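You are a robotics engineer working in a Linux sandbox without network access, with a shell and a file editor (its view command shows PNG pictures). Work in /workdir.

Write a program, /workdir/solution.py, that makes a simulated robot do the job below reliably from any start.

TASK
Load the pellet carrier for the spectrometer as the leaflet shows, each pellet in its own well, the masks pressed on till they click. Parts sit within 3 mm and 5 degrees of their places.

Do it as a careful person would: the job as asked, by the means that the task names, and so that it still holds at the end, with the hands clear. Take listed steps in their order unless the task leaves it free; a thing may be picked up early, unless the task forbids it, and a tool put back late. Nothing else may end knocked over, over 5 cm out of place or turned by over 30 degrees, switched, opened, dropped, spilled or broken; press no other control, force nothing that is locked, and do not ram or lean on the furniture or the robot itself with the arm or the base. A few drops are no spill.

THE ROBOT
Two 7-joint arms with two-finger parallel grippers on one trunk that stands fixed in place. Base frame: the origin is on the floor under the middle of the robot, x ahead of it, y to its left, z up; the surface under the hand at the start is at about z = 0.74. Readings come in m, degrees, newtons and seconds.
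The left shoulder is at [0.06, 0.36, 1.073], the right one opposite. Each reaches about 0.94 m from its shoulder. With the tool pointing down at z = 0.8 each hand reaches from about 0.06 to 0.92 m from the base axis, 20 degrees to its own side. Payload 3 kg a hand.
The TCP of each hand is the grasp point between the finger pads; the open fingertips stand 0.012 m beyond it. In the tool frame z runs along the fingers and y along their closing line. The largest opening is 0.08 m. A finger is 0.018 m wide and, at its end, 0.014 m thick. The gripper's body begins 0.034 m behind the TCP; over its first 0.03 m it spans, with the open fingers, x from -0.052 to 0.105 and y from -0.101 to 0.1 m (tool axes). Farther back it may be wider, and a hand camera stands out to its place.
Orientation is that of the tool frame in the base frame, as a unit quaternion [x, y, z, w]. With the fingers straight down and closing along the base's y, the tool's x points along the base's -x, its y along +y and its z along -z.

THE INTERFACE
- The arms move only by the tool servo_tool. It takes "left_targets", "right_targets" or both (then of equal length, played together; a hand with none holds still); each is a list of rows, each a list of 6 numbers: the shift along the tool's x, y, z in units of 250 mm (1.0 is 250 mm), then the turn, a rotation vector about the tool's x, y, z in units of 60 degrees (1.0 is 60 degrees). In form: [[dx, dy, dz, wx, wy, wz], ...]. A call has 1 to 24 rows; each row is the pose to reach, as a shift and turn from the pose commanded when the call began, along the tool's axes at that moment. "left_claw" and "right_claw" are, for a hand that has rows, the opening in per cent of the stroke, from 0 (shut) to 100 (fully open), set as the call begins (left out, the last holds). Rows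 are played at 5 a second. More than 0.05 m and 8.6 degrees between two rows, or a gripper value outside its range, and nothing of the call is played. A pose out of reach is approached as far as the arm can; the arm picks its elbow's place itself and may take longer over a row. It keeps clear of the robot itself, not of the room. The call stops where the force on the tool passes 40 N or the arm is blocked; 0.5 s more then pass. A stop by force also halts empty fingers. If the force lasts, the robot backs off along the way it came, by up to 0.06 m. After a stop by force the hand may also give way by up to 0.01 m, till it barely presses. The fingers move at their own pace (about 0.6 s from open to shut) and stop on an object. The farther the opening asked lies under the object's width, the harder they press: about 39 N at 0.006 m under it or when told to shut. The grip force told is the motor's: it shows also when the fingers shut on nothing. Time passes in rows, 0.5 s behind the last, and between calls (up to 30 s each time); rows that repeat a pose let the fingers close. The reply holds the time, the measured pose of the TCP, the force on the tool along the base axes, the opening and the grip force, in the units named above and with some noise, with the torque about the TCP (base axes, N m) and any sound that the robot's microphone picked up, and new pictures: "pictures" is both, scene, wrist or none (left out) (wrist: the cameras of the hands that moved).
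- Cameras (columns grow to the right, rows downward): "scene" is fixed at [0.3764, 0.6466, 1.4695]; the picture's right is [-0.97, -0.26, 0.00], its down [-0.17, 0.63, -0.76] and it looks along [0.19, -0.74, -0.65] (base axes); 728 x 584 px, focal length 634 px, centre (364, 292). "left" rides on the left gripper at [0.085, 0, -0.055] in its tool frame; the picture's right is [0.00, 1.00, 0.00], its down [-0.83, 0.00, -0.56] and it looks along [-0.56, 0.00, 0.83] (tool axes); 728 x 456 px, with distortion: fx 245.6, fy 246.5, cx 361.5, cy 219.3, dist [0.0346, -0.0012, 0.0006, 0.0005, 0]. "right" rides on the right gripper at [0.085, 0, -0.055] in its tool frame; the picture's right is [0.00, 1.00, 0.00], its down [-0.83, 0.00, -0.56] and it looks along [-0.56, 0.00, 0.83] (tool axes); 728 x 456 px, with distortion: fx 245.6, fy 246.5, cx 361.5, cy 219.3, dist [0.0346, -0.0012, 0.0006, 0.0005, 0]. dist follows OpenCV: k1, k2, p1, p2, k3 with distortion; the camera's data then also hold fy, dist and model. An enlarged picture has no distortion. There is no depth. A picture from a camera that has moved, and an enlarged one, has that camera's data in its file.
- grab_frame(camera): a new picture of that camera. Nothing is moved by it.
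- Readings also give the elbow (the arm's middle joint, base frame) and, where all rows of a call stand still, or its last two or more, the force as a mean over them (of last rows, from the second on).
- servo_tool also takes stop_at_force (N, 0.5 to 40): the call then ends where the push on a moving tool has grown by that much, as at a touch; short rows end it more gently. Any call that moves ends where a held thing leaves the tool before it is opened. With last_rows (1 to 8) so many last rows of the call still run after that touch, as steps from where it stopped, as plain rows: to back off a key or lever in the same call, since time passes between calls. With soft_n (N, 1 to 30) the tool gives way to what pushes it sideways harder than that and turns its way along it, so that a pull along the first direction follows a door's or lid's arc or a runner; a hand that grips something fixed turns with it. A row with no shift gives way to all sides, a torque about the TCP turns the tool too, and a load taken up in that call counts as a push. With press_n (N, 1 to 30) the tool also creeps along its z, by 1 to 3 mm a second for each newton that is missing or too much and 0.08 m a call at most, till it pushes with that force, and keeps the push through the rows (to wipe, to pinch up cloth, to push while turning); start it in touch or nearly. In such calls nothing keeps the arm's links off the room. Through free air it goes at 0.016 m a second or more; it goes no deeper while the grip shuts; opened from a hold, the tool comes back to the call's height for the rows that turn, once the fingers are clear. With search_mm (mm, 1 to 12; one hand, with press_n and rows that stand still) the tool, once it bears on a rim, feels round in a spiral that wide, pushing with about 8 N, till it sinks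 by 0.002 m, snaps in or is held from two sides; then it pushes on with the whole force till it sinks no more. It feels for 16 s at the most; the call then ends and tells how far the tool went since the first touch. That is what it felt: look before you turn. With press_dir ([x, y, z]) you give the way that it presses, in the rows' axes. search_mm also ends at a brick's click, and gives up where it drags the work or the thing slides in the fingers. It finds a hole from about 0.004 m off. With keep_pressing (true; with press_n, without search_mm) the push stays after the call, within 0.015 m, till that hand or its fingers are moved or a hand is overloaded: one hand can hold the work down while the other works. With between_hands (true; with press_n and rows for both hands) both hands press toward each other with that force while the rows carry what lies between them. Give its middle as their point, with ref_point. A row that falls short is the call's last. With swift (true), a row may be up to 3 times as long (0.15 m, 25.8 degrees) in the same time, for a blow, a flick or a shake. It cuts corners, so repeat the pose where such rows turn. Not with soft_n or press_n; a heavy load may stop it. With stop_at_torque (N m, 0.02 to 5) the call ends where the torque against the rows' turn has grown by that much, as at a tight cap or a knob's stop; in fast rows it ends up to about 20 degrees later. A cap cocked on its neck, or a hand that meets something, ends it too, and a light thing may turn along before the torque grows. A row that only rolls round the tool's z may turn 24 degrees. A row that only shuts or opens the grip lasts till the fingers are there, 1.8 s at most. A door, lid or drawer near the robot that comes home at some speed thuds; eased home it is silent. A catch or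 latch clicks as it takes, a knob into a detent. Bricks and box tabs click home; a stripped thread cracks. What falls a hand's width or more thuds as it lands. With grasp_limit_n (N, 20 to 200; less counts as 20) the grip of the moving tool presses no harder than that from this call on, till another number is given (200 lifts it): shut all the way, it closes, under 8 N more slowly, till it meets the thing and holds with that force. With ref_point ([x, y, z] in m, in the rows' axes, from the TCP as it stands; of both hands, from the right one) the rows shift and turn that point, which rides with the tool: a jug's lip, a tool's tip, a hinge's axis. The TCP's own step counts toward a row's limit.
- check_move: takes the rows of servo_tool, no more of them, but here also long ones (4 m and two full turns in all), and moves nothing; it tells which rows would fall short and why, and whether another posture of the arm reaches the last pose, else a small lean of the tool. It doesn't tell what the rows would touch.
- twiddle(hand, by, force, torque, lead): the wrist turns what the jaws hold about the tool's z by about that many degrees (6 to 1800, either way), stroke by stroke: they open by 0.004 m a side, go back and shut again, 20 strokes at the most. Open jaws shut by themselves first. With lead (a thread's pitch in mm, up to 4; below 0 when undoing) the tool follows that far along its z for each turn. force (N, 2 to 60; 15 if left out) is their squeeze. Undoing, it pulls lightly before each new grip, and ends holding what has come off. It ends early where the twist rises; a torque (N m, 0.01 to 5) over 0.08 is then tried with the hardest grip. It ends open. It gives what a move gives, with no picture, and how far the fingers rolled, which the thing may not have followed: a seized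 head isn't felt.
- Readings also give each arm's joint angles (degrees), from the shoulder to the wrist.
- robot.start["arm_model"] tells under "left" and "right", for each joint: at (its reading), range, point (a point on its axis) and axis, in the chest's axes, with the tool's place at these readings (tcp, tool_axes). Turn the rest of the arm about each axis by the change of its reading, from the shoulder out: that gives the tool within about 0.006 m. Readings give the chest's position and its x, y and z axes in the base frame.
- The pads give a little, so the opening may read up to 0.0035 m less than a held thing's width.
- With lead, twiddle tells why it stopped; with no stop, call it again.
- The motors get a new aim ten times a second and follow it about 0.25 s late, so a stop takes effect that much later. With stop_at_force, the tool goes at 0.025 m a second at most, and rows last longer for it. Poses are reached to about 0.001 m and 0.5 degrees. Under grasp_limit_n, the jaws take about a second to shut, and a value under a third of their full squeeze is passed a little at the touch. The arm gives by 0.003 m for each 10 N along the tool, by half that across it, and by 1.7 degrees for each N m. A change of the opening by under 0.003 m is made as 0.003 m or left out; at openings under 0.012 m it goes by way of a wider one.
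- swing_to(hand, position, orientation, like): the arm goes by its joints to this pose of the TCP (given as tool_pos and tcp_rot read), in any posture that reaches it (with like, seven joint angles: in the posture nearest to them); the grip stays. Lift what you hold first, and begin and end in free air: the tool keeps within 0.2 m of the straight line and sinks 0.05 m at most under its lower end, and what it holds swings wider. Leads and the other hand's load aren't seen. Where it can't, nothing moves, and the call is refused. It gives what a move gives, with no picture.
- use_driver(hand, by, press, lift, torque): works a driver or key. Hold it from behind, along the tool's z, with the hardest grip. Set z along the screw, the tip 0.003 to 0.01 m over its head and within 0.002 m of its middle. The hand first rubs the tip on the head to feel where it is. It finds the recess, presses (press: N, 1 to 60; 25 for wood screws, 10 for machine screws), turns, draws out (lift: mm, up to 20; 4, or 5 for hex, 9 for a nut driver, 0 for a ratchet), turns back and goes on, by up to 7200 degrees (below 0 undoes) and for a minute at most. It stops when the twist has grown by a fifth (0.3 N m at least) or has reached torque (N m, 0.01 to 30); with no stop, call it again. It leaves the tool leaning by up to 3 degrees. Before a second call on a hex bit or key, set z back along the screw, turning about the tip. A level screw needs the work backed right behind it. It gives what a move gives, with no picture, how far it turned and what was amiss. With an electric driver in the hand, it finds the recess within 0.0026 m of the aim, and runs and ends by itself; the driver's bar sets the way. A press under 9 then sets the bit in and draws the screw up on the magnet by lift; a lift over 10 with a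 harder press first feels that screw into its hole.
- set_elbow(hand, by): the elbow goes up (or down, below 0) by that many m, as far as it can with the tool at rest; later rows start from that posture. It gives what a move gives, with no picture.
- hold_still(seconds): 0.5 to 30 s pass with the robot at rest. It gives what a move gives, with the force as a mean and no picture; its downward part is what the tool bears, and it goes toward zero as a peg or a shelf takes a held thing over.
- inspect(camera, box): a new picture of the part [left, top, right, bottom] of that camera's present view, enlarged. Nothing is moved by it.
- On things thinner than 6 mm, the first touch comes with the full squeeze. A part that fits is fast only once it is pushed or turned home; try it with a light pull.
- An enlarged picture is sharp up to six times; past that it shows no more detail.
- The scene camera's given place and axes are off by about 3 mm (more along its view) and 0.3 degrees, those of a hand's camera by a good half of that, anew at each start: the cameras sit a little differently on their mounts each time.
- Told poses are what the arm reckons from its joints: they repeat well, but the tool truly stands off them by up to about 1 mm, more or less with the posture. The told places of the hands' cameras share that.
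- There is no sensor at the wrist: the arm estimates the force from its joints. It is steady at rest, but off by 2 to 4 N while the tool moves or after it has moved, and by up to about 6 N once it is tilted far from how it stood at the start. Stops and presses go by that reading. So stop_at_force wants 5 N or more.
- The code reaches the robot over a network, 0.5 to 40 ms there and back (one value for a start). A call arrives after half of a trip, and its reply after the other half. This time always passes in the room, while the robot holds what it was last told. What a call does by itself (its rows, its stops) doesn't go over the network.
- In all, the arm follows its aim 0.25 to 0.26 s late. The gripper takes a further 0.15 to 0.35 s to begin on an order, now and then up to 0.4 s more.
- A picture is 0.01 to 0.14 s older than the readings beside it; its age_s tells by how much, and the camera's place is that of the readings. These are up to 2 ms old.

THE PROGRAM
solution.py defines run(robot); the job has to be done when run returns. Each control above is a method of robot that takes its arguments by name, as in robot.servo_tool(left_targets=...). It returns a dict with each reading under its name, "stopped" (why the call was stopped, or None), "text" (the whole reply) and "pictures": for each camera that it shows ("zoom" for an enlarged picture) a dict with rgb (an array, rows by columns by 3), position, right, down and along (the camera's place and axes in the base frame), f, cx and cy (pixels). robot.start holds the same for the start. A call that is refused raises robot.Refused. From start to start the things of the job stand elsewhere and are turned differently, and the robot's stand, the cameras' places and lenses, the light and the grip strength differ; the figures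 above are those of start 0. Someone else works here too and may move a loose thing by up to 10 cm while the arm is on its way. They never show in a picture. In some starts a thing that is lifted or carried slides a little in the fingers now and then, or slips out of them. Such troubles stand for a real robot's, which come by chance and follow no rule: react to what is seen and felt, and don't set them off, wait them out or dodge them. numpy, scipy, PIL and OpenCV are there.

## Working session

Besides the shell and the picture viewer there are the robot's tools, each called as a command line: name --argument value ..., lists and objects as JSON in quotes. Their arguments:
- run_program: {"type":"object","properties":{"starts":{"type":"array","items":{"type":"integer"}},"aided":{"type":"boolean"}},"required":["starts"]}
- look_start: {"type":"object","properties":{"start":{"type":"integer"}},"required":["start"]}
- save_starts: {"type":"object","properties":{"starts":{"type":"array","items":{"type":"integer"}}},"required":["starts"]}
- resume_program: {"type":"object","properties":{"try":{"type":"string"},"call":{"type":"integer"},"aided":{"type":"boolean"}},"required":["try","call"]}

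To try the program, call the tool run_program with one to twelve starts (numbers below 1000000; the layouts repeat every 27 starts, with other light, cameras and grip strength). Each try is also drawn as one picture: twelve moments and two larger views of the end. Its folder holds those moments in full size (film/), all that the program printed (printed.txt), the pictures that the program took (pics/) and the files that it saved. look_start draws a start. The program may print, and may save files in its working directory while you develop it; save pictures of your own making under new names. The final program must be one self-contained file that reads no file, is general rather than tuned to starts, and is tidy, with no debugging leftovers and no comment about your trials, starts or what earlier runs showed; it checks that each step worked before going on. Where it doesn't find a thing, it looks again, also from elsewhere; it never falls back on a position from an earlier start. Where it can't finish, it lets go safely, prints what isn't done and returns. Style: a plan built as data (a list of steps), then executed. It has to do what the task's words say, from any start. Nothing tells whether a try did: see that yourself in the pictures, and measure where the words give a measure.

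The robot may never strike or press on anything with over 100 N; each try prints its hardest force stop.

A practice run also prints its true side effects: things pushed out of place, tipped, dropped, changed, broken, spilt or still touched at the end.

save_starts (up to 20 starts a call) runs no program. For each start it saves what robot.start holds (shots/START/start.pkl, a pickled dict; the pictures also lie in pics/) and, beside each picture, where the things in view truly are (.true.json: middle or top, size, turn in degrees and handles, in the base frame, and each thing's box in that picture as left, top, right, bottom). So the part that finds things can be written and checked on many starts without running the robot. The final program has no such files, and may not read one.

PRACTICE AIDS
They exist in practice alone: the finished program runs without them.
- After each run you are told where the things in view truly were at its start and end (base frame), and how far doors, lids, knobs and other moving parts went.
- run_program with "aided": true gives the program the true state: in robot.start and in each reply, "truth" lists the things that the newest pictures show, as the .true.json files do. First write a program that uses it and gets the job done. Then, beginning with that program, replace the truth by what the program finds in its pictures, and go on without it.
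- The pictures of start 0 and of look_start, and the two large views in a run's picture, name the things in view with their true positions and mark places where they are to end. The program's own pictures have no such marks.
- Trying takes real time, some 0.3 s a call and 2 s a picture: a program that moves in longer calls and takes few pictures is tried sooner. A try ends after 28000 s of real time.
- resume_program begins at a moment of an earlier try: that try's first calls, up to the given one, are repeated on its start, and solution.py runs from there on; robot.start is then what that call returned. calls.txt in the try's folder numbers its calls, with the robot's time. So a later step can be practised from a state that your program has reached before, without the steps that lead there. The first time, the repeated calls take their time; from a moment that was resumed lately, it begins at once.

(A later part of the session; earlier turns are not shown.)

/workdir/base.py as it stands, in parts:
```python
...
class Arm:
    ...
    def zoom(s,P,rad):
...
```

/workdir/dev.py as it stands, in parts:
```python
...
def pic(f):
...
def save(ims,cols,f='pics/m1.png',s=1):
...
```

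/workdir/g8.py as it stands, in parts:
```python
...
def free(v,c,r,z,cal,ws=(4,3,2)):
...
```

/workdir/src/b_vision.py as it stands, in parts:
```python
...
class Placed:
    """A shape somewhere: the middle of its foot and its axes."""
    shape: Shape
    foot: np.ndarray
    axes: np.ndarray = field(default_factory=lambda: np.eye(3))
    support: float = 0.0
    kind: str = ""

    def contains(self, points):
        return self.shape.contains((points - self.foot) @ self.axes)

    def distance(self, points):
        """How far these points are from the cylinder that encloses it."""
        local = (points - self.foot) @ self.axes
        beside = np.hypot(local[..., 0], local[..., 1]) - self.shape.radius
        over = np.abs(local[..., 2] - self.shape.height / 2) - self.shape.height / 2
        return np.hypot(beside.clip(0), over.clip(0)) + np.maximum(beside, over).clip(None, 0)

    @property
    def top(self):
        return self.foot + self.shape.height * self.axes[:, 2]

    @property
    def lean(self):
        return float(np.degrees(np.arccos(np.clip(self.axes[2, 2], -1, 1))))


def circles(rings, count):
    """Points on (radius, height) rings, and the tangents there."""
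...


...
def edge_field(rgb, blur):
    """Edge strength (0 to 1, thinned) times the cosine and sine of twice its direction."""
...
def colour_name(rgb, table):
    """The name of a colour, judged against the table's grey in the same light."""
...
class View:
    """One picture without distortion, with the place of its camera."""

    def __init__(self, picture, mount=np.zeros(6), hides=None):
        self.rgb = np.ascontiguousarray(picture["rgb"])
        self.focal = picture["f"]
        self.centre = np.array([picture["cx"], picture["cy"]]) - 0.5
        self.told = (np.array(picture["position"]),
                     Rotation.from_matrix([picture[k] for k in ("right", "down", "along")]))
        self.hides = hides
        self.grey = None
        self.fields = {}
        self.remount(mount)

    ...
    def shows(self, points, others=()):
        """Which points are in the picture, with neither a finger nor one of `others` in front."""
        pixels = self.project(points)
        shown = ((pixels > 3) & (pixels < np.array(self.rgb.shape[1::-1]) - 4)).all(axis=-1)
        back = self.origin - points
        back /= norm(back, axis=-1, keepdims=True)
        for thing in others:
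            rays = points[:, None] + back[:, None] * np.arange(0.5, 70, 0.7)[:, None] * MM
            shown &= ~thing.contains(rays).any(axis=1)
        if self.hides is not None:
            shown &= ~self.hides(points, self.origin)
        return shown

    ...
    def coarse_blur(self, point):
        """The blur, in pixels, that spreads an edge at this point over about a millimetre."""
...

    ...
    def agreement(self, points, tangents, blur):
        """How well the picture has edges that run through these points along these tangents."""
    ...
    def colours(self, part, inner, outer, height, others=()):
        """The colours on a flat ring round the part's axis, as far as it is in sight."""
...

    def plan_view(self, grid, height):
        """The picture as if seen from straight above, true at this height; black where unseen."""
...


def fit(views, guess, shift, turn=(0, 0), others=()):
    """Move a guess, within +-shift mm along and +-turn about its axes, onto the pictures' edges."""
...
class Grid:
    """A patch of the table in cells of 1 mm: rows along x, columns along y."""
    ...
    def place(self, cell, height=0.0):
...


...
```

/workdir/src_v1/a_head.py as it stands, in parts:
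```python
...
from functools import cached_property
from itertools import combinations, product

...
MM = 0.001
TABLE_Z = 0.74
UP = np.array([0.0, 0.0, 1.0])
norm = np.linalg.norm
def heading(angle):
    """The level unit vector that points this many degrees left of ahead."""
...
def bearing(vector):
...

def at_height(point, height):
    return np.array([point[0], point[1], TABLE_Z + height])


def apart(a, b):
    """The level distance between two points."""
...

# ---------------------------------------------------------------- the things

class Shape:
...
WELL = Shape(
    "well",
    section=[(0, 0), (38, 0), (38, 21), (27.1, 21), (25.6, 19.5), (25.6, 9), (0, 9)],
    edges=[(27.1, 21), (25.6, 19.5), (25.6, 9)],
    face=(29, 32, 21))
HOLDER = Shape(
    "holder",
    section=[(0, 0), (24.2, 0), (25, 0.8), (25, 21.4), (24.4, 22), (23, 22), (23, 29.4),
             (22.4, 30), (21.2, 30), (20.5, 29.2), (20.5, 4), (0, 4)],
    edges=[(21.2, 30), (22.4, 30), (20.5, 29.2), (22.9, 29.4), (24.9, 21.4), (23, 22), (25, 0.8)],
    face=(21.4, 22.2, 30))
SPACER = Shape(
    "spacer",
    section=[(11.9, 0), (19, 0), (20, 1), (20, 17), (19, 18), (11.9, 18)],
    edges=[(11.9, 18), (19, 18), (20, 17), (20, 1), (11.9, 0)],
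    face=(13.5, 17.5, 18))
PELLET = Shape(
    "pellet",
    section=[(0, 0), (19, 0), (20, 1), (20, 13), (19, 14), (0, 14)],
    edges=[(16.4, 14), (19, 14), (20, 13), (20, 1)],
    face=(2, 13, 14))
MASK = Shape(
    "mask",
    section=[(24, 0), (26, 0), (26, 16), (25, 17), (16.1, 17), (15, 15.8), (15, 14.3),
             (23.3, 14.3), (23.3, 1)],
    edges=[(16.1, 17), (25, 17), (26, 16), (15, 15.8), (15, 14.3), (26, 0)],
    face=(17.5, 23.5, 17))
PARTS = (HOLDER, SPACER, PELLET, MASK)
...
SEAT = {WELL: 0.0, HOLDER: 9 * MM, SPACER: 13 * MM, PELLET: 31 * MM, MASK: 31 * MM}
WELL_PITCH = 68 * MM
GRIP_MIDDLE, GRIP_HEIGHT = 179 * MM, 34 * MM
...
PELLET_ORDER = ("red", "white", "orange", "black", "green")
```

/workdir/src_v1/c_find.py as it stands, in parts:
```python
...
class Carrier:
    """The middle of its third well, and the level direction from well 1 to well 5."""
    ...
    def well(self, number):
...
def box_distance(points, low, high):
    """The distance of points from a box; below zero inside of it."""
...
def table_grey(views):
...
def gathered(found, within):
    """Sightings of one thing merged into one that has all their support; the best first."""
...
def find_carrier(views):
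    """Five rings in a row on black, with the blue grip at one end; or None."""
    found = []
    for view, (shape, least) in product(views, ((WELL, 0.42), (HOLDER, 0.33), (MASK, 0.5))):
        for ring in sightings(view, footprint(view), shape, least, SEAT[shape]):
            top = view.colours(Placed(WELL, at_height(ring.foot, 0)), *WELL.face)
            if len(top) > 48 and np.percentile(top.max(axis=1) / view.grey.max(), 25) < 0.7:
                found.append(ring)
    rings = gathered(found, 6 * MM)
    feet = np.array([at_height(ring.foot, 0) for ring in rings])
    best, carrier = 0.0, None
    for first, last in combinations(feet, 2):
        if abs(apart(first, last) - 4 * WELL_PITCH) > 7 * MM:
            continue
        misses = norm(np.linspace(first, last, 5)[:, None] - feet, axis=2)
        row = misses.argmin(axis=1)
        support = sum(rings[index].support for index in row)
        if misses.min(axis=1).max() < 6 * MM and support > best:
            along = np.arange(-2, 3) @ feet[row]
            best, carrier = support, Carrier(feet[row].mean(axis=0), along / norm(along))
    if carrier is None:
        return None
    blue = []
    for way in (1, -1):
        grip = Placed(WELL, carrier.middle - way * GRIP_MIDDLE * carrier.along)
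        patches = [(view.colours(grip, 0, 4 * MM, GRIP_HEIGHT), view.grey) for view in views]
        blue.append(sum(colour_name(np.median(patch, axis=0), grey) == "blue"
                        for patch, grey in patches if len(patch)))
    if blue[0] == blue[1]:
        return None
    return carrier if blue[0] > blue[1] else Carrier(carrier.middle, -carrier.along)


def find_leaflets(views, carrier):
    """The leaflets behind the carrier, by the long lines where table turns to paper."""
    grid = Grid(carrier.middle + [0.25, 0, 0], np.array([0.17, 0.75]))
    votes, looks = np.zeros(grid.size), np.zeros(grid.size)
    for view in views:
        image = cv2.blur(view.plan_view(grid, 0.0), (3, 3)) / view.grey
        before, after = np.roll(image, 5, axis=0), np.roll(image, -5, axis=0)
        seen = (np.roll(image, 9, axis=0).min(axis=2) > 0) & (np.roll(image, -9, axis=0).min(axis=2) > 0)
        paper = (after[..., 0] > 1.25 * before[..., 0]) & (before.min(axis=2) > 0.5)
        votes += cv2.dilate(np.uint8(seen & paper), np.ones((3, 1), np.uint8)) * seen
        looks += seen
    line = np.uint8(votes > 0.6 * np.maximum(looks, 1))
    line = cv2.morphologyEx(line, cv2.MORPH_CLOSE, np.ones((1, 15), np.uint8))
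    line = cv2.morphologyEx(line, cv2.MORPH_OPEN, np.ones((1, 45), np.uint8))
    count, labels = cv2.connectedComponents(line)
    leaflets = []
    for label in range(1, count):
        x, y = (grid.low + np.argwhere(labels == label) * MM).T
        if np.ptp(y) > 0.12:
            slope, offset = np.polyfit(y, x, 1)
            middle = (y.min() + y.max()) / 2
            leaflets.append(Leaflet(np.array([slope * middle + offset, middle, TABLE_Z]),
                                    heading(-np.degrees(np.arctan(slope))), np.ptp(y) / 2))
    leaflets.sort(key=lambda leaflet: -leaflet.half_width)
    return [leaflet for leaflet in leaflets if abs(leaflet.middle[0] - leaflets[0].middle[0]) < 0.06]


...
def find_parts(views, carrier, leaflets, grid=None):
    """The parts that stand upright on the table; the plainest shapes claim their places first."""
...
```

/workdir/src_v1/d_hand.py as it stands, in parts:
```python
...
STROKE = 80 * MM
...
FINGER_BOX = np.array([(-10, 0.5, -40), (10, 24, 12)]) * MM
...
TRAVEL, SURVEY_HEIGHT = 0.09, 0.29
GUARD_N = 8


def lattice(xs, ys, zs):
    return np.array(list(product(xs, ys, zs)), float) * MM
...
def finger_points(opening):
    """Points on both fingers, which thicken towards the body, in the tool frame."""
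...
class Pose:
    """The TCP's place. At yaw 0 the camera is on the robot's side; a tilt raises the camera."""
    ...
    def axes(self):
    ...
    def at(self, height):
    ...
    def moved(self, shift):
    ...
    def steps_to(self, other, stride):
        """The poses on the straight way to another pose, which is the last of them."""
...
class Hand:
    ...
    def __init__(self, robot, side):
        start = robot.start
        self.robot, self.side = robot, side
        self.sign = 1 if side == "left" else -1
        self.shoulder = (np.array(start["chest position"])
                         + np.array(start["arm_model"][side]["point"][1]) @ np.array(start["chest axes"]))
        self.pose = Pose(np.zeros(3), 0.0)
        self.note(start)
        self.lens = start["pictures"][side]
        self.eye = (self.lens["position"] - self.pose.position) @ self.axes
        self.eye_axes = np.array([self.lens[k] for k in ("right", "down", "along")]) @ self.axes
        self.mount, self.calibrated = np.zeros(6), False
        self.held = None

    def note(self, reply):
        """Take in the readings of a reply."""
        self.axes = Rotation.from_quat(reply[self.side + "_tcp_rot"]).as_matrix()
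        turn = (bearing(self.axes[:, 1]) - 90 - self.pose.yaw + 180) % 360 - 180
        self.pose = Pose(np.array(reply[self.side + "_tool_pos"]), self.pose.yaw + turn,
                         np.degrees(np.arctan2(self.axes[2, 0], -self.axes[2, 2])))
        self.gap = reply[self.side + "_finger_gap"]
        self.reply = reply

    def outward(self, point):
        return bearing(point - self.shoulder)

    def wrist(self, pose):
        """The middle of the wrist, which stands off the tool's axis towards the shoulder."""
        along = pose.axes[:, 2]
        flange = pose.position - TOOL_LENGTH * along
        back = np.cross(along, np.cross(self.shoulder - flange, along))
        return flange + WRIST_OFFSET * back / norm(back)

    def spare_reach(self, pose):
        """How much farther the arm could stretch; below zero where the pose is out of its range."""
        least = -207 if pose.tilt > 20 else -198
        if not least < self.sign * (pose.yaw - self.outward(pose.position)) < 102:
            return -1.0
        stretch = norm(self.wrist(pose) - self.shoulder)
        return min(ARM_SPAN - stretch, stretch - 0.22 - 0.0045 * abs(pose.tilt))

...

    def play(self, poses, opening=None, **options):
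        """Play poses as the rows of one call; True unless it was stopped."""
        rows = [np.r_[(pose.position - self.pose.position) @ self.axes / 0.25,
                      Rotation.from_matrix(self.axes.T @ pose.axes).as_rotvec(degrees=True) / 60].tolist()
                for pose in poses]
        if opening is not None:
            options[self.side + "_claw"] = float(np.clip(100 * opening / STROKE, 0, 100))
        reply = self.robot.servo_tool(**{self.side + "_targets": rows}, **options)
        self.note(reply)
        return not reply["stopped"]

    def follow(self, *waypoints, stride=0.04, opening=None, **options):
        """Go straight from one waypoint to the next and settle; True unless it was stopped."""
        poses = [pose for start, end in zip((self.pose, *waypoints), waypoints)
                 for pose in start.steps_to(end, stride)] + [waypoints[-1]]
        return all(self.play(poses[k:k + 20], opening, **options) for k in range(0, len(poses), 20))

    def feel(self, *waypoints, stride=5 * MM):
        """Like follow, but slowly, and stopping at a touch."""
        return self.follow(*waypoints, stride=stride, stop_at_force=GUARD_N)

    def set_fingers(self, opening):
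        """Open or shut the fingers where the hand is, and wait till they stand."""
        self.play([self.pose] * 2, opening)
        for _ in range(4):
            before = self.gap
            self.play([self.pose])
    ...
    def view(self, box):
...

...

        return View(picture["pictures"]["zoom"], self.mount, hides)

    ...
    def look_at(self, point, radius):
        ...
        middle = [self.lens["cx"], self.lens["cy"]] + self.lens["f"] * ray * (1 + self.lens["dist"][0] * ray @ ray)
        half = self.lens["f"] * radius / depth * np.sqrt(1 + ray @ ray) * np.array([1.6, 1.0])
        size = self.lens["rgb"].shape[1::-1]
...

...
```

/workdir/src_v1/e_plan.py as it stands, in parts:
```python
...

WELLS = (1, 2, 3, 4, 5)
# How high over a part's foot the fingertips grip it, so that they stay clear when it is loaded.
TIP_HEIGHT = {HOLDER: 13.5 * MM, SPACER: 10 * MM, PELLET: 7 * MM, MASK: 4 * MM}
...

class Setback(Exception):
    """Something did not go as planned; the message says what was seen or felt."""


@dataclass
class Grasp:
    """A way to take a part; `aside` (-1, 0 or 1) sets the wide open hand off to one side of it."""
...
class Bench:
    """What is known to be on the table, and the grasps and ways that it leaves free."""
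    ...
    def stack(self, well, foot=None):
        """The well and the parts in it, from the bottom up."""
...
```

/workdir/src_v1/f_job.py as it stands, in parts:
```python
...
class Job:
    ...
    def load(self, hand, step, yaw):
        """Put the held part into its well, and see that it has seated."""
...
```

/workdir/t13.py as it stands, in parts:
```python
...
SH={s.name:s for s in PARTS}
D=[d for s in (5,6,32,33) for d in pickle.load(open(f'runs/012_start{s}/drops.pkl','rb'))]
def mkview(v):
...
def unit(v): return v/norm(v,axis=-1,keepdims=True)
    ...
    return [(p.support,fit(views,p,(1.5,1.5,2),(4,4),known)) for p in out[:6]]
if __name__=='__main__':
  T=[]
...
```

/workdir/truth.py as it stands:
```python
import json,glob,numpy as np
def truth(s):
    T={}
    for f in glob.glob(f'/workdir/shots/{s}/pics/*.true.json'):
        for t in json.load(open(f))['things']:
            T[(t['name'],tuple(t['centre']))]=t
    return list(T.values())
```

```bash
cd /workdir; python - <<'EOF'
s=open('src/a_head.py').read()
s=s.replace('''def at_height(point''','''def unit(vectors):
    return vectors / norm(vectors, axis=-1, keepdims=True)


def frames(normals):
    """Axes (as columns) whose third ones are these normals."""
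    side = unit(np.cross(UP, normals) + [0, 1e-9, 0])
    return np.stack([np.cross(side, normals), side, normals], axis=-1)


def at_height(point''')
s=s.replace('''# ---------------------------------------------------------------- the things
''','''class Setback(Exception):
    """Something did not go as planned; the message says what was seen or felt."""


# ---------------------------------------------------------------- the things
''')
open('src/a_head.py','w').write(s.rstrip('\n')+'\n\n\n')

s=open('src/b_vision.py').read().lstrip('\n')
s=s.replace('''    @property
    def top(self):''','''    @property
    def middle(self):
        return self.foot + self.shape.height / 2 * self.axes[:, 2]

    @property
    def top(self):''')
s=s.replace('''        back = self.origin - points
        back /= norm(back, axis=-1, keepdims=True)
''','''        back = unit(self.origin - points)
''')
open('src/b_vision.py','w').write(s.rstrip('\n')+'\n\n\n')

s=open('src/c_find.py').read().lstrip('\n')
a=s.index('    rings = gathered(found, 6 * MM)'); b=s.index('def find_leaflets')
s=s[:a]+'''    rings = gathered(found, 6 * MM)
    feet = np.array([at_height(ring.foot, 0) for ring in rings])
    best, carrier = 0.0, None
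    for (first, last), (low, high) in product(permutations(feet, 2), combinations(WELLS, 2)):
        if high - low < 2 or abs(apart(first, last) - (high - low) * WELL_PITCH) > 7 * MM:
            continue
        along = unit(last - first)
        offsets = np.outer(np.array(WELLS) - 3, along) * WELL_PITCH
        misses = norm(feet - (first + offsets - offsets[low - 1])[:, None], axis=2)
        seen = misses.min(axis=1) < 6 * MM
        row = misses.argmin(axis=1)[seen]
        middle = (feet[row] - offsets[seen]).mean(axis=0)
        grip = Placed(WELL, middle - GRIP_MIDDLE * along)
        patches = [(view.colours(grip, 0, 4 * MM, GRIP_HEIGHT), view.grey) for view in views]
        blue = sum(colour_name(np.median(patch, axis=0), grey) == "blue" for patch, grey in patches if len(patch))
        score = sum(rings[index].support for index in row) + blue + 0.01 * (high - low)
        if len(row) >= 3 and blue and score > best:
            best, carrier = score, Carrier(middle, along)
    return carrier


'''+s[b:]
s=s.replace('"""Five rings in a row on black, with the blue grip at one end; or None."""','"""A row of rings on black, one pitch apart, with the blue grip at one end; or None."""')
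s=s.rstrip('\n')+'''


def unexplained(views, grid, distance):
    """The places in the grid where the views have edges, but `distance` knows of nothing."""
    edges, looks = np.zeros(grid.size), np.zeros(grid.size)
    for view in views:
        image = view.plan_view(grid, 0.01)
        seen = cv2.erode(image[..., 0].clip(0, 1), np.ones((9, 9), np.uint8))
        edges += norm(edge_field(image, 1.5), axis=2) * seen if seen.any() else 0
        looks += seen
    density = cv2.GaussianBlur(edges / np.maximum(looks, 1), (0, 0), 12)
    peaks = np.argwhere((density == maximum_filter(density, 51)) & (density > 1.25 * np.median(density[looks > 0])))
    return [place for place in map(grid.place, peaks) if distance(place[None]) > 15 * MM]


# ------------------------------------------------ finding a part that has fallen

def discs_at_edges(view, radius, place, blur, random, count=120000):
    """Centres and normals of discs round a place, at random, each touching an edge of the picture."""
    edges = view.edges(blur)
    cells = np.argwhere(norm(edges, axis=2) > 0.55)
    cells = cells[random.integers(len(cells), size=count)]
    angle = np.arctan2(*edges[tuple(cells.T)].T[::-1]) / 2
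    rays = unit(np.c_[(cells[:, ::-1] - view.centre) / view.focal, np.ones(count)] @ view.axes)
    across = np.cross(rays, np.c_[-np.sin(angle), np.cos(angle), np.zeros(count)] @ view.axes)
    heights = TABLE_Z + random.uniform(0.0, 0.07, count)
    points = view.origin + rays * ((heights - view.origin[2]) / rays[:, 2])[:, None]
    normals = unit(unit(random.normal(size=(count, 3))) + 0.7 * UP)
    centres = points + random.choice([-radius, radius], (count, 1)) * unit(np.cross(normals, np.cross(normals, across)))
    fair = (np.sum(normals * rays, axis=1) < -0.25) & (norm((centres - place)[:, :2], axis=1) < SEARCH_RADIUS)
    return centres[fair][:30000], normals[fair][:30000]


def disc_support(views, rings, centres, normals, blur):
    """How well the views that these discs face have edges along their rings."""
    points, tangents = circles(rings, 14)
    turned = frames(normals).transpose(0, 2, 1)
    total, weight = 0.0, 0.5
    for view in views:
        facing = np.clip(5 * np.sum(normals * unit(view.origin - centres), axis=1), 0, 1)
        total += facing * view.agreement(centres[:, None] + points @ turned, tangents @ turned, blur).mean(axis=1)
        weight += facing
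    return total / weight


def best_apart(centres, normals, support, cell, count):
    """The best discs, no two of them from one cell of this size and of like slope."""
    order = np.argsort(-support)
    keys = np.round(np.c_[centres / cell, normals * 0.012 / cell])[order]
    order = order[np.sort(np.unique(keys, axis=0, return_index=True)[1])[:count]]
    return centres[order], normals[order]


def find_tumbled(views, shape, place, known, end):
    """Poses that a part may have near a place, by the rings of its top (end 1) or foot (end -1)."""
    level = shape.height * (end > 0)
    rings = (shape.edges[np.abs(shape.edges[:, 1] - level) < 1.5 * MM] - [0, level]) * [1, end]
    blur, random = 1.5 * views[0].coarse_blur(place), np.random.default_rng(0)
    found = []
    for view in views:
        centres, normals = discs_at_edges(view, rings[0, 0], place, blur, random)
        centres, normals = best_apart(centres, normals, disc_support([view], rings, centres, normals, blur), 4 * MM, 300)
        depths = view.origin + np.linspace(0.88, 1.12, 17)[:, None, None] * (centres - view.origin)
        best = np.argmax([disc_support(views, rings, layer, normals, blur) for layer in depths], axis=0)
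        found.append(np.c_[depths[best, np.arange(len(best))], normals])
    centres, normals = np.hsplit(np.concatenate(found), 2)
    for step, cell, count in ((1.5, 3, 500), (1.2, 3, 300), (1.0, 4, 150), (0.7, 6, 60), (0.5, 12, 25)):
        nudges = random.normal(size=(2, 16, *centres.shape)) * step * MM
        nudges[:, 0] = 0
        centres, normals = np.vstack(centres + nudges[0]), np.vstack(unit(normals + nudges[1] / shape.radius))
        centres, normals = best_apart(centres, normals, disc_support(views, rings, centres, normals, blur),
                                      cell * MM, count)
    guesses = [Placed(shape, centre - level * normal, frames(end * normal)) for centre, normal in zip(centres, normals)]
    guesses = [guess for guess in guesses if not sunk_into(guess, known)][:6]
    return [fit(views, guess, (1.5, 1.5, 2), (4, 4), known) for guess in guesses]


def sunk_into(part, others):
    """Whether a part in this pose would lie partly within the table or one of the others."""
    shape = part.shape
    points = circles([(shape.radius - 1.5 * MM, z) for z in np.linspace(3 * MM, shape.height - 3 * MM, 3)], 16)[0]
    points = part.foot + points @ part.axes.T
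    inside = np.any([points[:, 2] < TABLE_Z, *(other.contains(points) for other in others)], axis=0)
    return inside.mean() > 0.15


'''
open('src/c_find.py','w').write(s)
s=open('src/a_head.py').read()
s=s.replace("from itertools import combinations, product","from itertools import combinations, permutations, product")
s=s.replace("WELL_PITCH = 68 * MM","WELLS, WELL_PITCH = (1, 2, 3, 4, 5), 68 * MM")
open('src/a_head.py','w').write(s)
s=open('src/c_find.py').read()
s=s.replace("# ------------------------------------------------ finding a part that has fallen\n","# -------------------------------------------- finding a part that has fallen\n\nSEARCH_RADIUS = 0.09\n\n")
open('src/c_find.py','w').write(s)
s=open('src/e_plan.py').read()
s=s.replace("WELLS = (1, 2, 3, 4, 5)\n","")
s=s.replace('''class Setback(Exception):
    """Something did not go as planned; the message says what was seen or felt."""


''','')
open('src/e_plan.py','w').write(s)
EOF
cat > t14.py <<'EOF'
import pickle,sys,time
from dev import *
from multiprocessing import Pool
SH={s.name:s for s in PARTS}
D=[d for s in (5,6,32,33) for d in pickle.load(open(f'runs/012_start{s}/drops.pkl','rb'))]
def mkview(v):
    def hides(points,eye):
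        rays=(np.linspace(points,eye,60)-v['tcp'])@v['axes']; rays[...,1]=np.abs(rays[...,1])-v['gap']/2
        return (box_distance(rays,*FINGER_BOX)<0).any(axis=0)
    return View(v,np.zeros(6),hides)
def one(i):
    cv2.setNumThreads(1)
    d=D[i]; views=[mkview(v) for v in d['views']]; t=time.time()
    b=Bench(); b.carrier=Carrier(*d['carrier']); b.loaded={w:[SH[n] for n in v] for w,v in d['loaded'].items()}
    known=[p for w in WELLS for p in b.stack(w) if apart(p.foot,d['spot'])<0.16]
    for n,k,f in d['loose']:
        if apart(f,d['spot'])<0.12:
            p=fit(views,Placed(SH[n],f),(12,12,1))
            if p.support>0.45: known.append(p)
    out='%2d %-6s'%(i,d['kind'])
    for sh in PARTS:
      for end in (1,-1):
        R=sorted(find_tumbled(views,sh,at_height(d['spot'],0.025),known,end),key=lambda p:-p.support)
        me=sh.name==d['shape']
        out+=' %s%s%s %s'%('*'*me,sh.name[0],'+' if end>0 else '-','%.2f'%R[0].support+(str(np.round(R[0].middle*1e3-[0,0,740]).astype(int).tolist()).replace(' ','')+'l%.0f'%R[0].lean if me else '') if R else '----')
    return out+' %.0fs'%(time.time()-t)
if __name__=='__main__':
    with Pool(8) as p: print('\n'.join(p.map(one,list(map(int,sys.argv[1:])) or range(len(D)))))
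EOF
nproc; python t14.py
```

```text
2
 0 holder *h+ 0.54[580,-146,23]l1 *h- ---- s+ 0.23 s- 0.18 p+ 0.30 p- 0.40 m+ 0.24 m- 0.33 100s
 1 mask   h+ ---- h- 0.54 s+ 0.59 s- 0.67 p+ 0.37 p- 0.61 *m+ 0.59[609,12,28]l0 *m- 0.39[609,12,26]l180 85s
 2 mask   h+ ---- h- 0.32 s+ ---- s- 0.24 p+ ---- p- ---- *m+ 0.66[459,-29,8]l0 *m- 0.36[459,-29,7]l180 89s
 3 green  h+ 0.25 h- 0.26 s+ 0.32 s- 0.26 *p+ 0.65[492,-347,22]l0 *p- 0.61[492,-347,21]l180 m+ 0.38 m- 0.17 99s
 4 holder *h+ 0.52[644,124,26]l38 *h- ---- s+ ---- s- ---- p+ ---- p- 0.33 m+ ---- m- 0.19 81s
 5 holder *h+ 0.57[647,-191,24]l1 *h- ---- s+ 0.24 s- 0.21 p+ 0.30 p- 0.46 m+ ---- m- 0.34 96s
 6 mask   h+ ---- h- 0.58 s+ ---- s- 0.22 p+ ---- p- 0.49 *m+ 0.63[636,-78,29]l0 *m- 0.32[636,-78,28]l180 90s
 7 orange h+ ---- h- 0.64 s+ 0.36 s- ---- *p+ 0.68[634,18,46]l0 *p- 0.60[634,18,46]l180 m+ 0.70 m- ---- 88s
 8 mask   h+ ---- h- ---- s+ 0.26 s- 0.27 p+ ---- p- 0.32 *m+ 0.70[480,-419,8]l0 *m- 0.45[480,-419,8]l178 79s
 9 green  h+ ---- h- ---- s+ 0.26 s- 0.28 *p+ 0.67[403,195,7]l0 *p- 0.55[403,194,4]l169 m+ 0.32 m- ---- 79s
10 holder *h+ 0.52[454,-55,25]l30 *h- 0.43[453,-58,18]l151 s+ 0.22 s- 0.22 p+ 0.29 p- 0.43 m+ 0.48 m- 0.30 102s
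11 holder *h+ 0.57[559,-148,35]l0 *h- 0.64[559,-148,27]l180 s+ 0.23 s- 0.19 p+ 0.31 p- 0.43 m+ 0.25 m- 0.32 102s
12 spacer h+ ---- h- ---- *s+ 0.55[717,108,8]l1 *s- ---- p+ ---- p- 0.49 m+ ---- m- ---- 69s
13 mask   h+ ---- h- ---- s+ ---- s- ---- p+ ---- p- 0.29 *m+ 0.65[595,-17,28]l0 *m- 0.38[595,-17,27]l180 84s
14 black  h+ ---- h- ---- s+ ---- s- ---- *p+ 0.57[584,25,39]l48 *p- 0.53[584,25,39]l131 m+ 0.64 m- 0.35 85s
15 mask   h+ 0.28 h- 0.40 s+ 0.27 s- 0.29 p+ 0.28 p- 0.34 *m+ 0.68[465,-99,14]l17 *m- 0.41[465,-99,13]l164 103s
16 green  h+ ---- h- ---- s+ ---- s- ---- *p+ 0.64[498,-399,6]l0 *p- 0.53[498,-400,5]l179 m+ ---- m- ---- 71s
17 holder *h+ 0.54[617,-166,35]l0 *h- 0.59[617,-166,28]l180 s+ 0.24 s- 0.20 p+ 0.29 p- 0.44 m+ 0.35 m- 0.30 89s
18 mask   h+ ---- h- 0.34 s+ ---- s- ---- p+ 0.38 p- ---- *m+ 0.64[644,-38,31]l18 *m- 0.37[644,-37,30]l162 76s
19 orange h+ ---- h- ---- s+ 0.24 s- ---- *p+ 0.60[658,50,45]l0 *p- 0.48[658,50,45]l177 m+ 0.58 m- 0.37 67s
20 mask   h+ ---- h- ---- s+ 0.26 s- 0.26 p+ 0.29 p- 0.33 *m+ 0.71[479,-341,8]l0 *m- 0.36[479,-341,7]l180 67s
21 green  h+ ---- h- ---- s+ 0.29 s- 0.26 *p+ 0.47[418,146,18]l86 *p- 0.47[468,149,26]l167 m+ ---- m- ---- 63s
22 holder *h+ 0.58[450,-96,32]l0 *h- 0.60[450,-96,24]l180 s+ 0.24 s- 0.16 p+ 0.29 p- 0.41 m+ 0.25 m- 0.29 67s
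```

```bash
cd /workdir; python - <<'EOF'
s=open('src/c_find.py').read()
s=s.replace('''def find_tumbled(views, shape, place, known, end):
    """Poses that a part may have near a place, by the rings of its top (end 1) or foot (end -1)."""''','''def find_tumbled(views, shape, place, known, end):
    """Poses that a part may have near a place, by the rings of its top (end 1) or its foot (end -1)."""''')
s=s.rstrip('\n')+'''


def kind_of(views, part, end):
    """The kinds of part that the colour of this end of a fallen part allows."""
    shape = part.shape
    face = shape.face if end > 0 else (shape.radius - 1.7 * MM, shape.radius - 0.7 * MM, 0.0)
    colours = np.concatenate([view.colours(part, *face, [part]) / view.grey for view in views])
    colour = colour_name(np.median(colours, axis=0), 1.0) if len(colours) else None
    if shape is MASK:
        return ["mask"] * (colour in ("brass", "orange"))
    if shape is PELLET and end > 0:
        return ["white" if colour == "grey" and part.lean > 15 else colour]
    return (list(PELLET_ORDER) if shape is PELLET else [shape.name]) * (colour in ("white", "grey", "black"))


'''
open('src/c_find.py','w').write(s)

s=open('src/d_hand.py').read()
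s=s.replace("GUARD_N = 8\n","GUARD_N = 8\n# The joint angles at rest: the elbow up and every joint far from its ends.\nREST_JOINTS = [-40, -15, 0, 145, 0, 52, -40]\n")
s=s.replace('''        self.pose = Pose(np.zeros(3), 0.0)
        self.note(start)
''','''        self.rest = Pose(at_height([0.40, self.sign * 0.64], SURVEY_HEIGHT), 0.0)
        self.held, self.clicks = None, 0
        self.note(start)
''')
s=s.replace('''        self.mount, self.calibrated = np.zeros(6), False
        self.held = None
''','''        self.mount, self.calibrated = np.zeros(6), False
        self.grey = None
''')
a=s.index('    def note(self, reply)'); b=s.index('    def outward(self')
s=s[:a]+'''    def note(self, reply):
        """Take in the readings of a reply; the last joint tells how far the yaw has wound."""
        position = np.array(reply[self.side + "_tool_pos"])
        self.axes = Rotation.from_quat(reply[self.side + "_tcp_rot"]).as_matrix()
        wound = self.outward(position) + self.sign * reply[self.side + "_joint angles"][-1]
        self.pose = Pose(position, wound + wrapped(bearing(self.axes[:, 1]) - 90 - wound),
                         np.degrees(np.arctan2(self.axes[2, 0], -self.axes[2, 2])))
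        self.gap = reply[self.side + "_finger_gap"]
        self.stopped = reply.get("stopped")
        self.clicks += any(sound in str(reply.get("heard")) for sound in ("snap", "click"))

    @property
    def resting(self):
        return apart(self.pose.position, self.rest.position) < 0.02

'''+s[b:]
a=s.index('    def play(self'); b=s.index('    def feel(self')
s=s[:a]+'''    def play(self, poses, opening=None, **options):
        """Play poses as the rows of one call; True if it got to the last of them."""
        rows = [np.r_[(pose.position - self.pose.position) @ self.axes / 0.25,
                      Rotation.from_matrix(self.axes.T @ pose.axes).as_rotvec(degrees=True) / 60].tolist()
                for pose in poses]
        if opening is not None:
            options[self.side + "_claw"] = float(np.clip(100 * opening / STROKE, 0, 100))
        self.note(self.robot.servo_tool(**{self.side + "_targets": rows}, **options))
        if self.held and self.gap < 2 * self.held.shape.radius - 8 * MM:
            raise Setback(f"the {self.held.shape.name} has slipped out of the fingers")
        askew = Rotation.from_matrix(self.axes.T @ poses[-1].axes).magnitude()
        return not self.stopped and norm(self.pose.position - poses[-1].position) < 6 * MM and askew < np.radians(3)

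    def follow(self, *waypoints, stride=0.04, opening=None, **options):
        """Go straight from one waypoint to the next and settle; True if it got there."""
        poses = [pose for start, end in zip((self.pose, *waypoints), waypoints)
                 for pose in start.steps_to(end, stride)] + [waypoints[-1]]
        return all(self.play(self.pose.steps_to(poses[k], 0.045) + poses[k + 1:k + 20], opening, **options)
                   for k in range(0, len(poses), 20))

    def swing_to_rest(self):
        """Go to the resting pose by the joints, which brings the elbow back up."""
        self.note(self.robot.swing_to(hand=self.side, position=self.rest.position.tolist(), like=REST_JOINTS,
                                      orientation=Rotation.from_matrix(self.rest.axes).as_quat().tolist()))

'''+s[b:]
s=s.replace('''        return View(picture["pictures"]["zoom"], self.mount, hides)''','''        return View(picture["pictures"]["zoom"], self.mount, hides, self.grey)''')
s=s.replace('''        half = self.lens["f"] * radius / depth''','''        half = self.lens["f"] * radius / depth''')
open('src/d_hand.py','w').write(s.rstrip('\n')+'\n\n\n')

s=open('src/b_vision.py').read()
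s=s.replace("mount=np.zeros(6), hides=None):","mount=np.zeros(6), hides=None, grey=None):").replace("self.grey = None","self.grey = grey")
open('src/b_vision.py','w').write(s)

s=open('src/a_head.py').read()
s=s.replace('''def unit(vectors)''','''def wrapped(angle):
    return (angle + 180) % 360 - 180


def unit(vectors)''')
open('src/a_head.py','w').write(s)
EOF
cat > src/e_plan.py <<'EOF'
# ------------------------------------------------------------------ planning

# How high over a part's foot the fingertips grip it, so that they stay clear when it is loaded.
TIP_HEIGHT = {HOLDER: 13.5 * MM, SPACER: 10 * MM, PELLET: 7 * MM, MASK: 4 * MM}
# Tilts of the tool, each with the turns from the arm's direction at which it gives more reach.
TILTS = {0: range(-195, 100, 10),
         **{tilt: range(-205, -120, 5) for tilt in (15, 25, 35, 43, 50)},
         **{tilt: range(-70, 71, 10) for tilt in (-15, -25, -32)}}
ANY_TURN = range(-190, 86, 5)
PLAY = 8 * MM
LOOK_BACK = 35 * MM
# The kind given to a part that has fallen and is to be stood on the table before it is used.
STRAY = "stray"


def upright_tilt(axis):
    """The tool's tilt at which a part stands upright whose axis is this in the tool frame."""
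    return np.degrees(np.arctan2(axis[0], -axis[2]))


def laying_tilt(axis):
    """The tilt to set such a part down with, upright or else on its side, and the lean that is left."""
    upright = upright_tilt(axis)
    for lean in (0, 90, -90):
        if -47 < wrapped(upright + lean) < 65:
            tilt = np.clip(wrapped(upright + lean), min(TILTS), max(TILTS))
            return tilt, abs(wrapped(tilt - upright))
    return 0.0, abs(upright)


@dataclass
class Grasp:
    """A way to take a part. `aside` (-1, 0, 1) sets the wide open hand off to one side; `raised` up."""
    hand: Hand
    yaw: float
    tilt: float
    aside: int = 0
    raised: float = 0.0
    risk: float = 0.0

    def opening(self, part):
        return STROKE if self.aside else 2 * (part.shape.radius + PLAY)

    def pose(self, part):
        pose, shape = Pose(part.middle, self.yaw, self.tilt), part.shape
        tip = TIP_HEIGHT[shape] / 2 + MM if self.tilt else TIP_HEIGHT[shape]
        under_middle = shape.height / 2 - tip + 6 * MM * np.sin(np.radians(part.lean)) - self.raised
        short = 9 * MM * np.sin(np.radians(self.tilt))
        beside = self.aside * (STROKE / 2 - shape.radius - 4 * MM)
        return pose.moved((pose.tip_drop - under_middle) * UP - short * pose.camera_side + beside * pose.axes[:, 1])


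def viewpoint(point, yaw):
    """The pose from which the camera sees this point past whatever the fingers hold."""
    return Pose(at_height(point, TRAVEL) + LOOK_BACK * heading(yaw), yaw)


def loading_pose(held, foot, yaw):
    """The pose at which a held part stands upright with its foot at this point."""
    pose = Pose(foot, yaw, upright_tilt(held.axes[:, 2]))
    return pose.moved(-pose.axes @ held.foot)


def laying_pose(held, spot, yaw):
    """The pose at which a held part, or else a fingertip, comes to the table at this spot."""
    pose = Pose(spot, yaw, laying_tilt(held.axes[:, 2])[0])
    rise = abs(pose.axes[2] @ held.axes[:, 2])
    middle = held.shape.height / 2 * rise + held.shape.radius * np.sqrt(max(0, 1 - rise ** 2))
    pose = pose.moved(middle * UP - pose.axes @ held.middle)
    return pose.at(max(pose.position[2] - TABLE_Z, pose.tip_drop + 1.5 * MM))


class Bench:
    """What is known to be on the table, and the grasps and ways that it leaves free."""

    def __init__(self):
        self.carrier = None
        self.leaflets = []
        self.loose = []
        self.loaded = {well: [] for well in WELLS}
        self.failed = []

    def stack(self, well, foot=None):
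        """The well and the parts in it, from the bottom up."""
        foot = self.carrier.well(well) if foot is None else foot
        return [Placed(shape, foot + SEAT[shape] * UP) for shape in (WELL, *self.loaded[well])]

    def distance(self, points, but=None):
        """How near these points come to anything on the table."""
        parts = self.loose + [part for well in WELLS for part in self.stack(well)[1:]]
        low = points[points[:, 2] < TABLE_Z + 0.09]
        nearest = [thing.distance(points).min() for thing in (self.carrier, *self.leaflets)]
        return min(nearest + [part.distance(low).min(initial=1.0) for part in parts if part is not but])

    def room(self, hand, pose, opening, but=None):
        """The least distance between the hand at this pose and anything else."""
        body = hand.body(pose)
        fingers = pose.position + finger_points(opening) @ pose.axes.T
        return min(self.distance(np.concatenate([body, fingers]), but), body[:, 2].min() - TABLE_Z + 2 * MM)

    def rate(self, part, grasp):
        """How risky a grasp is; infinite where it can't be done."""
        hand, pose = grasp.hand, grasp.pose(part)
        axis = pose.axes.T @ part.axes[:, 2]
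        lean = laying_tilt(axis)[1]
        spare = min(hand.spare_reach(pose), hand.spare_reach(pose.at(TRAVEL)))
        if spare < MM or abs(axis[1]) > 0.25 or lean > max(15, part.lean - 50):
            return np.inf
        room = self.room(hand, pose, grasp.opening(part))
        if part.kind == STRAY:
            room = min(room, self.room(hand, pose, 2 * part.shape.radius, part) + 5 * MM)
        if room < -3 * MM:
            return np.inf
        tried = sum(8 + 24 * (hand is other and abs(pose.yaw - bad.yaw) < 12 and abs(pose.tilt - bad.tilt) < 5)
                    for other, bad in self.failed if apart(pose.position, bad.position) < 12 * MM)
        awkward = (0.2 * abs(grasp.tilt) + 0.01 * abs(hand.turn(pose) + 90) + 3 * grasp.raised / MM
                   + 50 * abs(axis[1]) + 0.5 * abs(wrapped(2 * lean) / 2 if lean < 45 else lean - 90))
        return 4 * max(0, PLAY - room) / MM + max(0, 14 - spare / MM) + awkward + tried

    def grasps(self, part, hands, tilts, offsets=((0, 0),)):
        """The grasps that reach a part, the safest first."""
        found = []
        for hand, tilt, offset in product(hands, tilts, offsets):
            for turn in sorted({*ANY_TURN, *TILTS[tilt]}) if part.lean > 8 else TILTS[tilt]:
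                grasp = Grasp(hand, hand.outward(part.foot) + hand.sign * turn, tilt, *offset)
                grasp.risk = self.rate(part, grasp)
                found += [grasp] if grasp.risk < np.inf else []
        return sorted(found, key=lambda grasp: grasp.risk)

    def best_grasp(self, part, hands):
        """The safest grasp, upright if that is safe enough; or None."""
        found = []
        last_resorts = [(1, 0), (-1, 0)] + [(0, 2.5 * MM)] * (part.kind == STRAY)
        for tilts, offsets, good in (([0], [(0, 0)], 3), (TILTS, [(0, 0)], 22), (TILTS, last_resorts, 0)):
            found = sorted(found + self.grasps(part, hands, tilts, offsets), key=lambda grasp: grasp.risk)
            if found and found[0].risk < good:
                break
        return found[0] if found else None

    def loading_yaw(self, hand, well):
        """The yaw, with the fingers across the carrier, at which a hand loads a well; or None."""
        place = self.carrier.well(well)
        for turn, half_turns in product((0, 15, -15, 30, -30), range(-2, 3)):
            yaw = bearing(self.carrier.along) + 180 * half_turns + turn
            poses = (Pose(at_height(place, 0.035), yaw), viewpoint(place, yaw))
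            if (min(hand.spare_reach(pose) for pose in poses) > 12 * MM
                    and self.room(hand, poses[1], STROKE) > PLAY):
                return yaw
        return None

    def free_spots(self, hand, loaders):
        """Places, nearest first, where a hand can put its part down for a loader; with its pose there."""
        shape, here = hand.held.shape, hand.pose
        tilt, lean = laying_tilt(hand.held.axes[:, 2])
        turns = {*ANY_TURN, *TILTS[min(TILTS, key=lambda listed: abs(listed - tilt))]}
        clear, farthest = (22 * MM, 0.76) if lean < 45 else (45 * MM, 0.6)
        spots = [self.carrier.middle + [x, y, 0]
                 for x, y in product(np.arange(-0.22, 0.17, 0.02), np.arange(-0.4, 0.41, 0.02))]
        for spot in sorted(spots, key=lambda spot: apart(spot, here.position)):
            if (spot[0] < NEAR_EDGE or all(apart(spot, loader.shoulder) > farthest for loader in loaders)
                    or self.distance(spot[None] + 10 * MM * UP) < shape.radius + clear):
                continue
            there = Placed(shape, spot, kind=hand.held.kind)
            take = self.grasps(there, loaders, [0])
            yaws = [hand.outward(spot) + hand.sign * turn for turn in turns] if take and take[0].risk < 4 else []
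            for yaw in sorted(yaws, key=lambda yaw: abs(yaw - here.yaw)):
                pose = laying_pose(hand.held, spot, yaw)
                if (min(hand.spare_reach(pose), hand.spare_reach(pose.at(TRAVEL))) > 10 * MM
                        and self.room(hand, pose, 2 * (shape.radius + PLAY)) > 5 * MM):
                    yield there, pose
                    break

    def lookouts(self, hand, place):
        """Poses from which a hand sees a place from several sides, drawn back where they must be."""
        poses = []
        for turn in (80, -10, -100, -190):
            yaw = hand.outward(place) + hand.sign * turn
            options = [Pose(at_height(place, 0.15) - [back, 0, 0], yaw) for back in (0, 0.04, 0.08, 0.12)]
            poses += [pose for pose in options
                      if hand.spare_reach(pose) > 10 * MM and self.room(hand, pose, STROKE) > 2 * PLAY][:1]
        return poses

    def route(self, hand, goal):
        """Waypoints to a pose: straight if that is clear, else drawing back at either end."""
        start = hand.pose

        def margin(pose):
            return min(self.room(hand, pose, STROKE) - PLAY, hand.spare_reach(pose) - 5 * MM, 0)

        def worst(waypoints):
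            return min(margin(pose) for a, b in zip((start, *waypoints), waypoints)
                       for pose in a.steps_to(b, 0.02))

        enough = min(margin(start), margin(goal)) - MM
        routes = []
        for first, last in sorted(product((0, 0.06, 0.12, 0.2), repeat=2), key=sum):
            bends = [pose.moved([-back, 0, 0]) for pose, back in ((start, first), (goal, last)) if back]
            routes.append((worst([*bends, goal]), [*bends, goal]))
            if routes[-1][0] >= enough:
                break
        return max(routes, key=lambda route: route[0])[1]


EOF
python - <<'EOF'
import sys; sys.path.insert(0,'/workdir')
from truth import truth
import numpy as np
for s in range(14):
    T=truth(s)
    try:
        P=np.array([t[1][:2] if not isinstance(t,dict) else t['middle'][:2] for t in T]); print(s,P.min(0),P.max(0))
    except Exception as e: print(type(T),str(T)[:300]); break
EOF
```

```text
<class 'list'> [{'name': 'pellet carrier', 'centre': [0.611, -0.157, 0.757], 'size': [0.358, 0.084, 0.034], 'yaw': -91.0, 'tilt': 0, 'foot_top_z': [0.74, 0.774], 'box': [91, 196, 370, 256]}, {'name': 'steel holder', 'centre': [0.735, 0.021, 0.755], 'size': [0.05, 0.05, 0.03], 'yaw': -115.0, 'tilt': 0, 'foot_top_z'
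```

```bash
cd /workdir; cat t6.py | head -30; python - <<'EOF'
from dev import *
for s in range(14):
    T=truth(s); c=T[0]['centre']
    P=np.array([t['centre'][:2] for t in T[1:]]); print(s,'carrier',c[:2],'parts rel min',(P-c[:2]).min(0),'max',(P-c[:2]).max(0),'abs min x',P[:,0].min())
EOF
```

```text
from dev import *
import pickle,collections
out={}
for s in range(12):
    TT=truth(s); T=[t for t in TT if t['name'] in NAME]; t0=time.time()
    tc=[t for t in TT if t['name']=='pellet carrier'][0]
    V=[View(pic(f)) for f in sorted(glob.glob(f'runs/007_start{s}/pics/*zoom.png'))]
    for i,v in enumerate(V): v.grey=table_grey(V[i//4*4:i//4*4+4])
    C=find_carrier(V); t1=time.time()
    L=find_leaflets(V,C); P=find_parts(V,C,L); out[s]=([vars(p)|{'shape':p.shape.name} for p in P],vars(C),[vars(l) for l in L])
    print(s,'car',np.round((C.middle-tc['centre'])[:2]*1e3,1),round(bearing(C.along),1),'leaf',[(np.round((l.middle-C.middle)[:2],3).tolist(),round(float(bearing(l.back)),1),round(float(l.half_width),3)) for l in L],round(t1-t0,1),round(time.time()-t1,1))
    cnt=collections.Counter(p.kind for p in P)
    miss=[(NAME[t['name']],t['centre'][:2]) for t in T if not any(p.kind==NAME[t['name']] and apart(p.foot,t['centre'])<0.005 for p in P)]
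    extra=[(p.kind,np.round(p.foot[:2],3).tolist(),round(p.support,2)) for p in P if p.kind!='mask' and not any(p.kind==NAME[t['name']] and apart(p.foot,t['centre'])<0.005 for t in T)]
    print('   ',len(P),{k:v for k,v in cnt.items() if v!=(1 if k in PELLET_ORDER else 5)},'miss',miss,'extra',extra,'minsup',round(min(p.support for p in P),2))
pickle.dump(out,open('worlds.pkl','wb'))
0 carrier [0.611, -0.157] parts rel min [-0.126 -0.362] max [0.247 0.411] abs min x 0.485
1 carrier [0.592, -0.104] parts rel min [-0.191 -0.242] max [0.19  0.391] abs min x 0.401
2 carrier [0.6, -0.112] parts rel min [-0.256 -0.116] max [0.3   0.377] abs min x 0.344
3 carrier [0.591, -0.022] parts rel min [-0.192 -0.181] max [0.29  0.378] abs min x 0.399
4 carrier [0.643, 0.004] parts rel min [-0.123 -0.383] max [0.275 0.35 ] abs min x 0.52
5 carrier [0.58, -0.002] parts rel min [-0.138 -0.208] max [0.329 0.336] abs min x 0.442
6 carrier [0.643, -0.046] parts rel min [-0.175 -0.294] max [0.301 0.356] abs min x 0.468
7 carrier [0.643, -0.046] parts rel min [-0.229 -0.176] max [0.263 0.373] abs min x 0.414
8 carrier [0.593, 0.104] parts rel min [-0.211 -0.374] max [0.249 0.37 ] abs min x 0.382
9 carrier [0.593, -0.096] parts rel min [-0.204 -0.297] max [0.299 0.363] abs min x 0.389
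10 carrier [0.593, 0.004] parts rel min [-0.204 -0.27 ] max [0.298 0.365] abs min x 0.389
11 carrier [0.643, 0.054] parts rel min [-0.207 -0.283] max [0.295 0.344] abs min x 0.436
12 carrier [0.593, -0.046] parts rel min [-0.133 -0.308] max [0.25  0.379] abs min x 0.46
13 carrier [0.607, 0.026] parts rel min [-0.178 -0.24 ] max [0.258 0.329] abs min x 0.429
```

```bash
cd /workdir; sed -i 's/np.arange(-0.4, 0.41, 0.02))\]/np.arange(-0.3, 0.31, 0.02))]/; s/^LOOK_BACK = 35 \* MM/LOOK_BACK = 35 * MM\n# Nothing is set down nearer to the robot than this, for the table ends there.\nNEAR_EDGE = 0.40/' src/e_plan.py
python - <<'EOF'
s=open('/workdir/src/d_hand.py').read()
s=s.replace('''    def wrist(self, pose):''','''    def turn(self, pose):
        """The yaw of a pose against the arm's direction, counted alike for both arms."""
        return self.sign * (pose.yaw - self.outward(pose.position))

    def wrist(self, pose):''')
s=s.replace("if not least < self.sign * (pose.yaw - self.outward(pose.position)) < 102:","if not least < self.turn(pose) < 102:")
open('/workdir/src/d_hand.py','w').write(s)
EOF
cat > t15.py <<'EOF'
from dev import *
ims=[]
for s in (0,2,5,7,8,10):
    TT=truth(s); tc=TT[0]
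    V=[View(pic(f)) for f in sorted(glob.glob(f'runs/007_start{s}/pics/*zoom.png'))]
    for i,v in enumerate(V): v.grey=table_grey(V[i//4*4:i//4*4+4])
    t0=time.time(); C=find_carrier(V); t1=time.time()
    b=Bench(); b.carrier=C; b.leaflets=find_leaflets(V,C); P=find_parts(V,C,b.leaflets)
    b.loose=P[::2]; t2=time.time()
    g=Grid(C.middle+[0.05,0,0],np.array([0.33,0.6]))
    U=unexplained(V,g,b.distance)
    print(s,np.round((C.middle-tc['centre'])[:2]*1e3,1),round(bearing(C.along),1),tc['yaw'],'%.1f %.1f %.1f'%(t1-t0,t2-t1,time.time()-t2),len(U),'hit',sum(any(apart(u,p.foot)<0.035 for u in U) for p in P[1::2]),'of',len(P[1::2]))
    pv=[v.plan_view(g,0.01).astype(float) for v in V]; im=(sum(pv)/np.maximum(sum((p>0) for p in pv),1)).astype(np.uint8)
    for u in U: cv2.circle(im,tuple(((u[:2]-g.low)/MM).astype(int)[::-1].tolist()),30,(255,0,255),3)
    ims.append(im[::-1,::-1])
save(ims,2,'pics/m1.png',0.55)
EOF
python t15.py
```

```text
0 [  3.  -11.1] -90.3 -91.0 3.5 5.4 1.2 26 hit 10 of 10
2 [ 1.6 -8.5] -92.7 -93.0 3.5 5.4 1.2 24 hit 9 of 9
5 [ 1.6 -8.5] -92.8 -91.0 3.6 5.0 1.1 25 hit 10 of 10
7 [ 0.9 -7.2] -90.2 -90.0 3.6 5.2 1.1 23 hit 10 of 10
8 [  2.4 -10.4] -88.6 -90.0 3.4 4.9 1.1 25 hit 9 of 10
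10 [ 4.4 -7.6] -89.7 -90.0 3.3 4.9 1.1 23 hit 10 of 10
```

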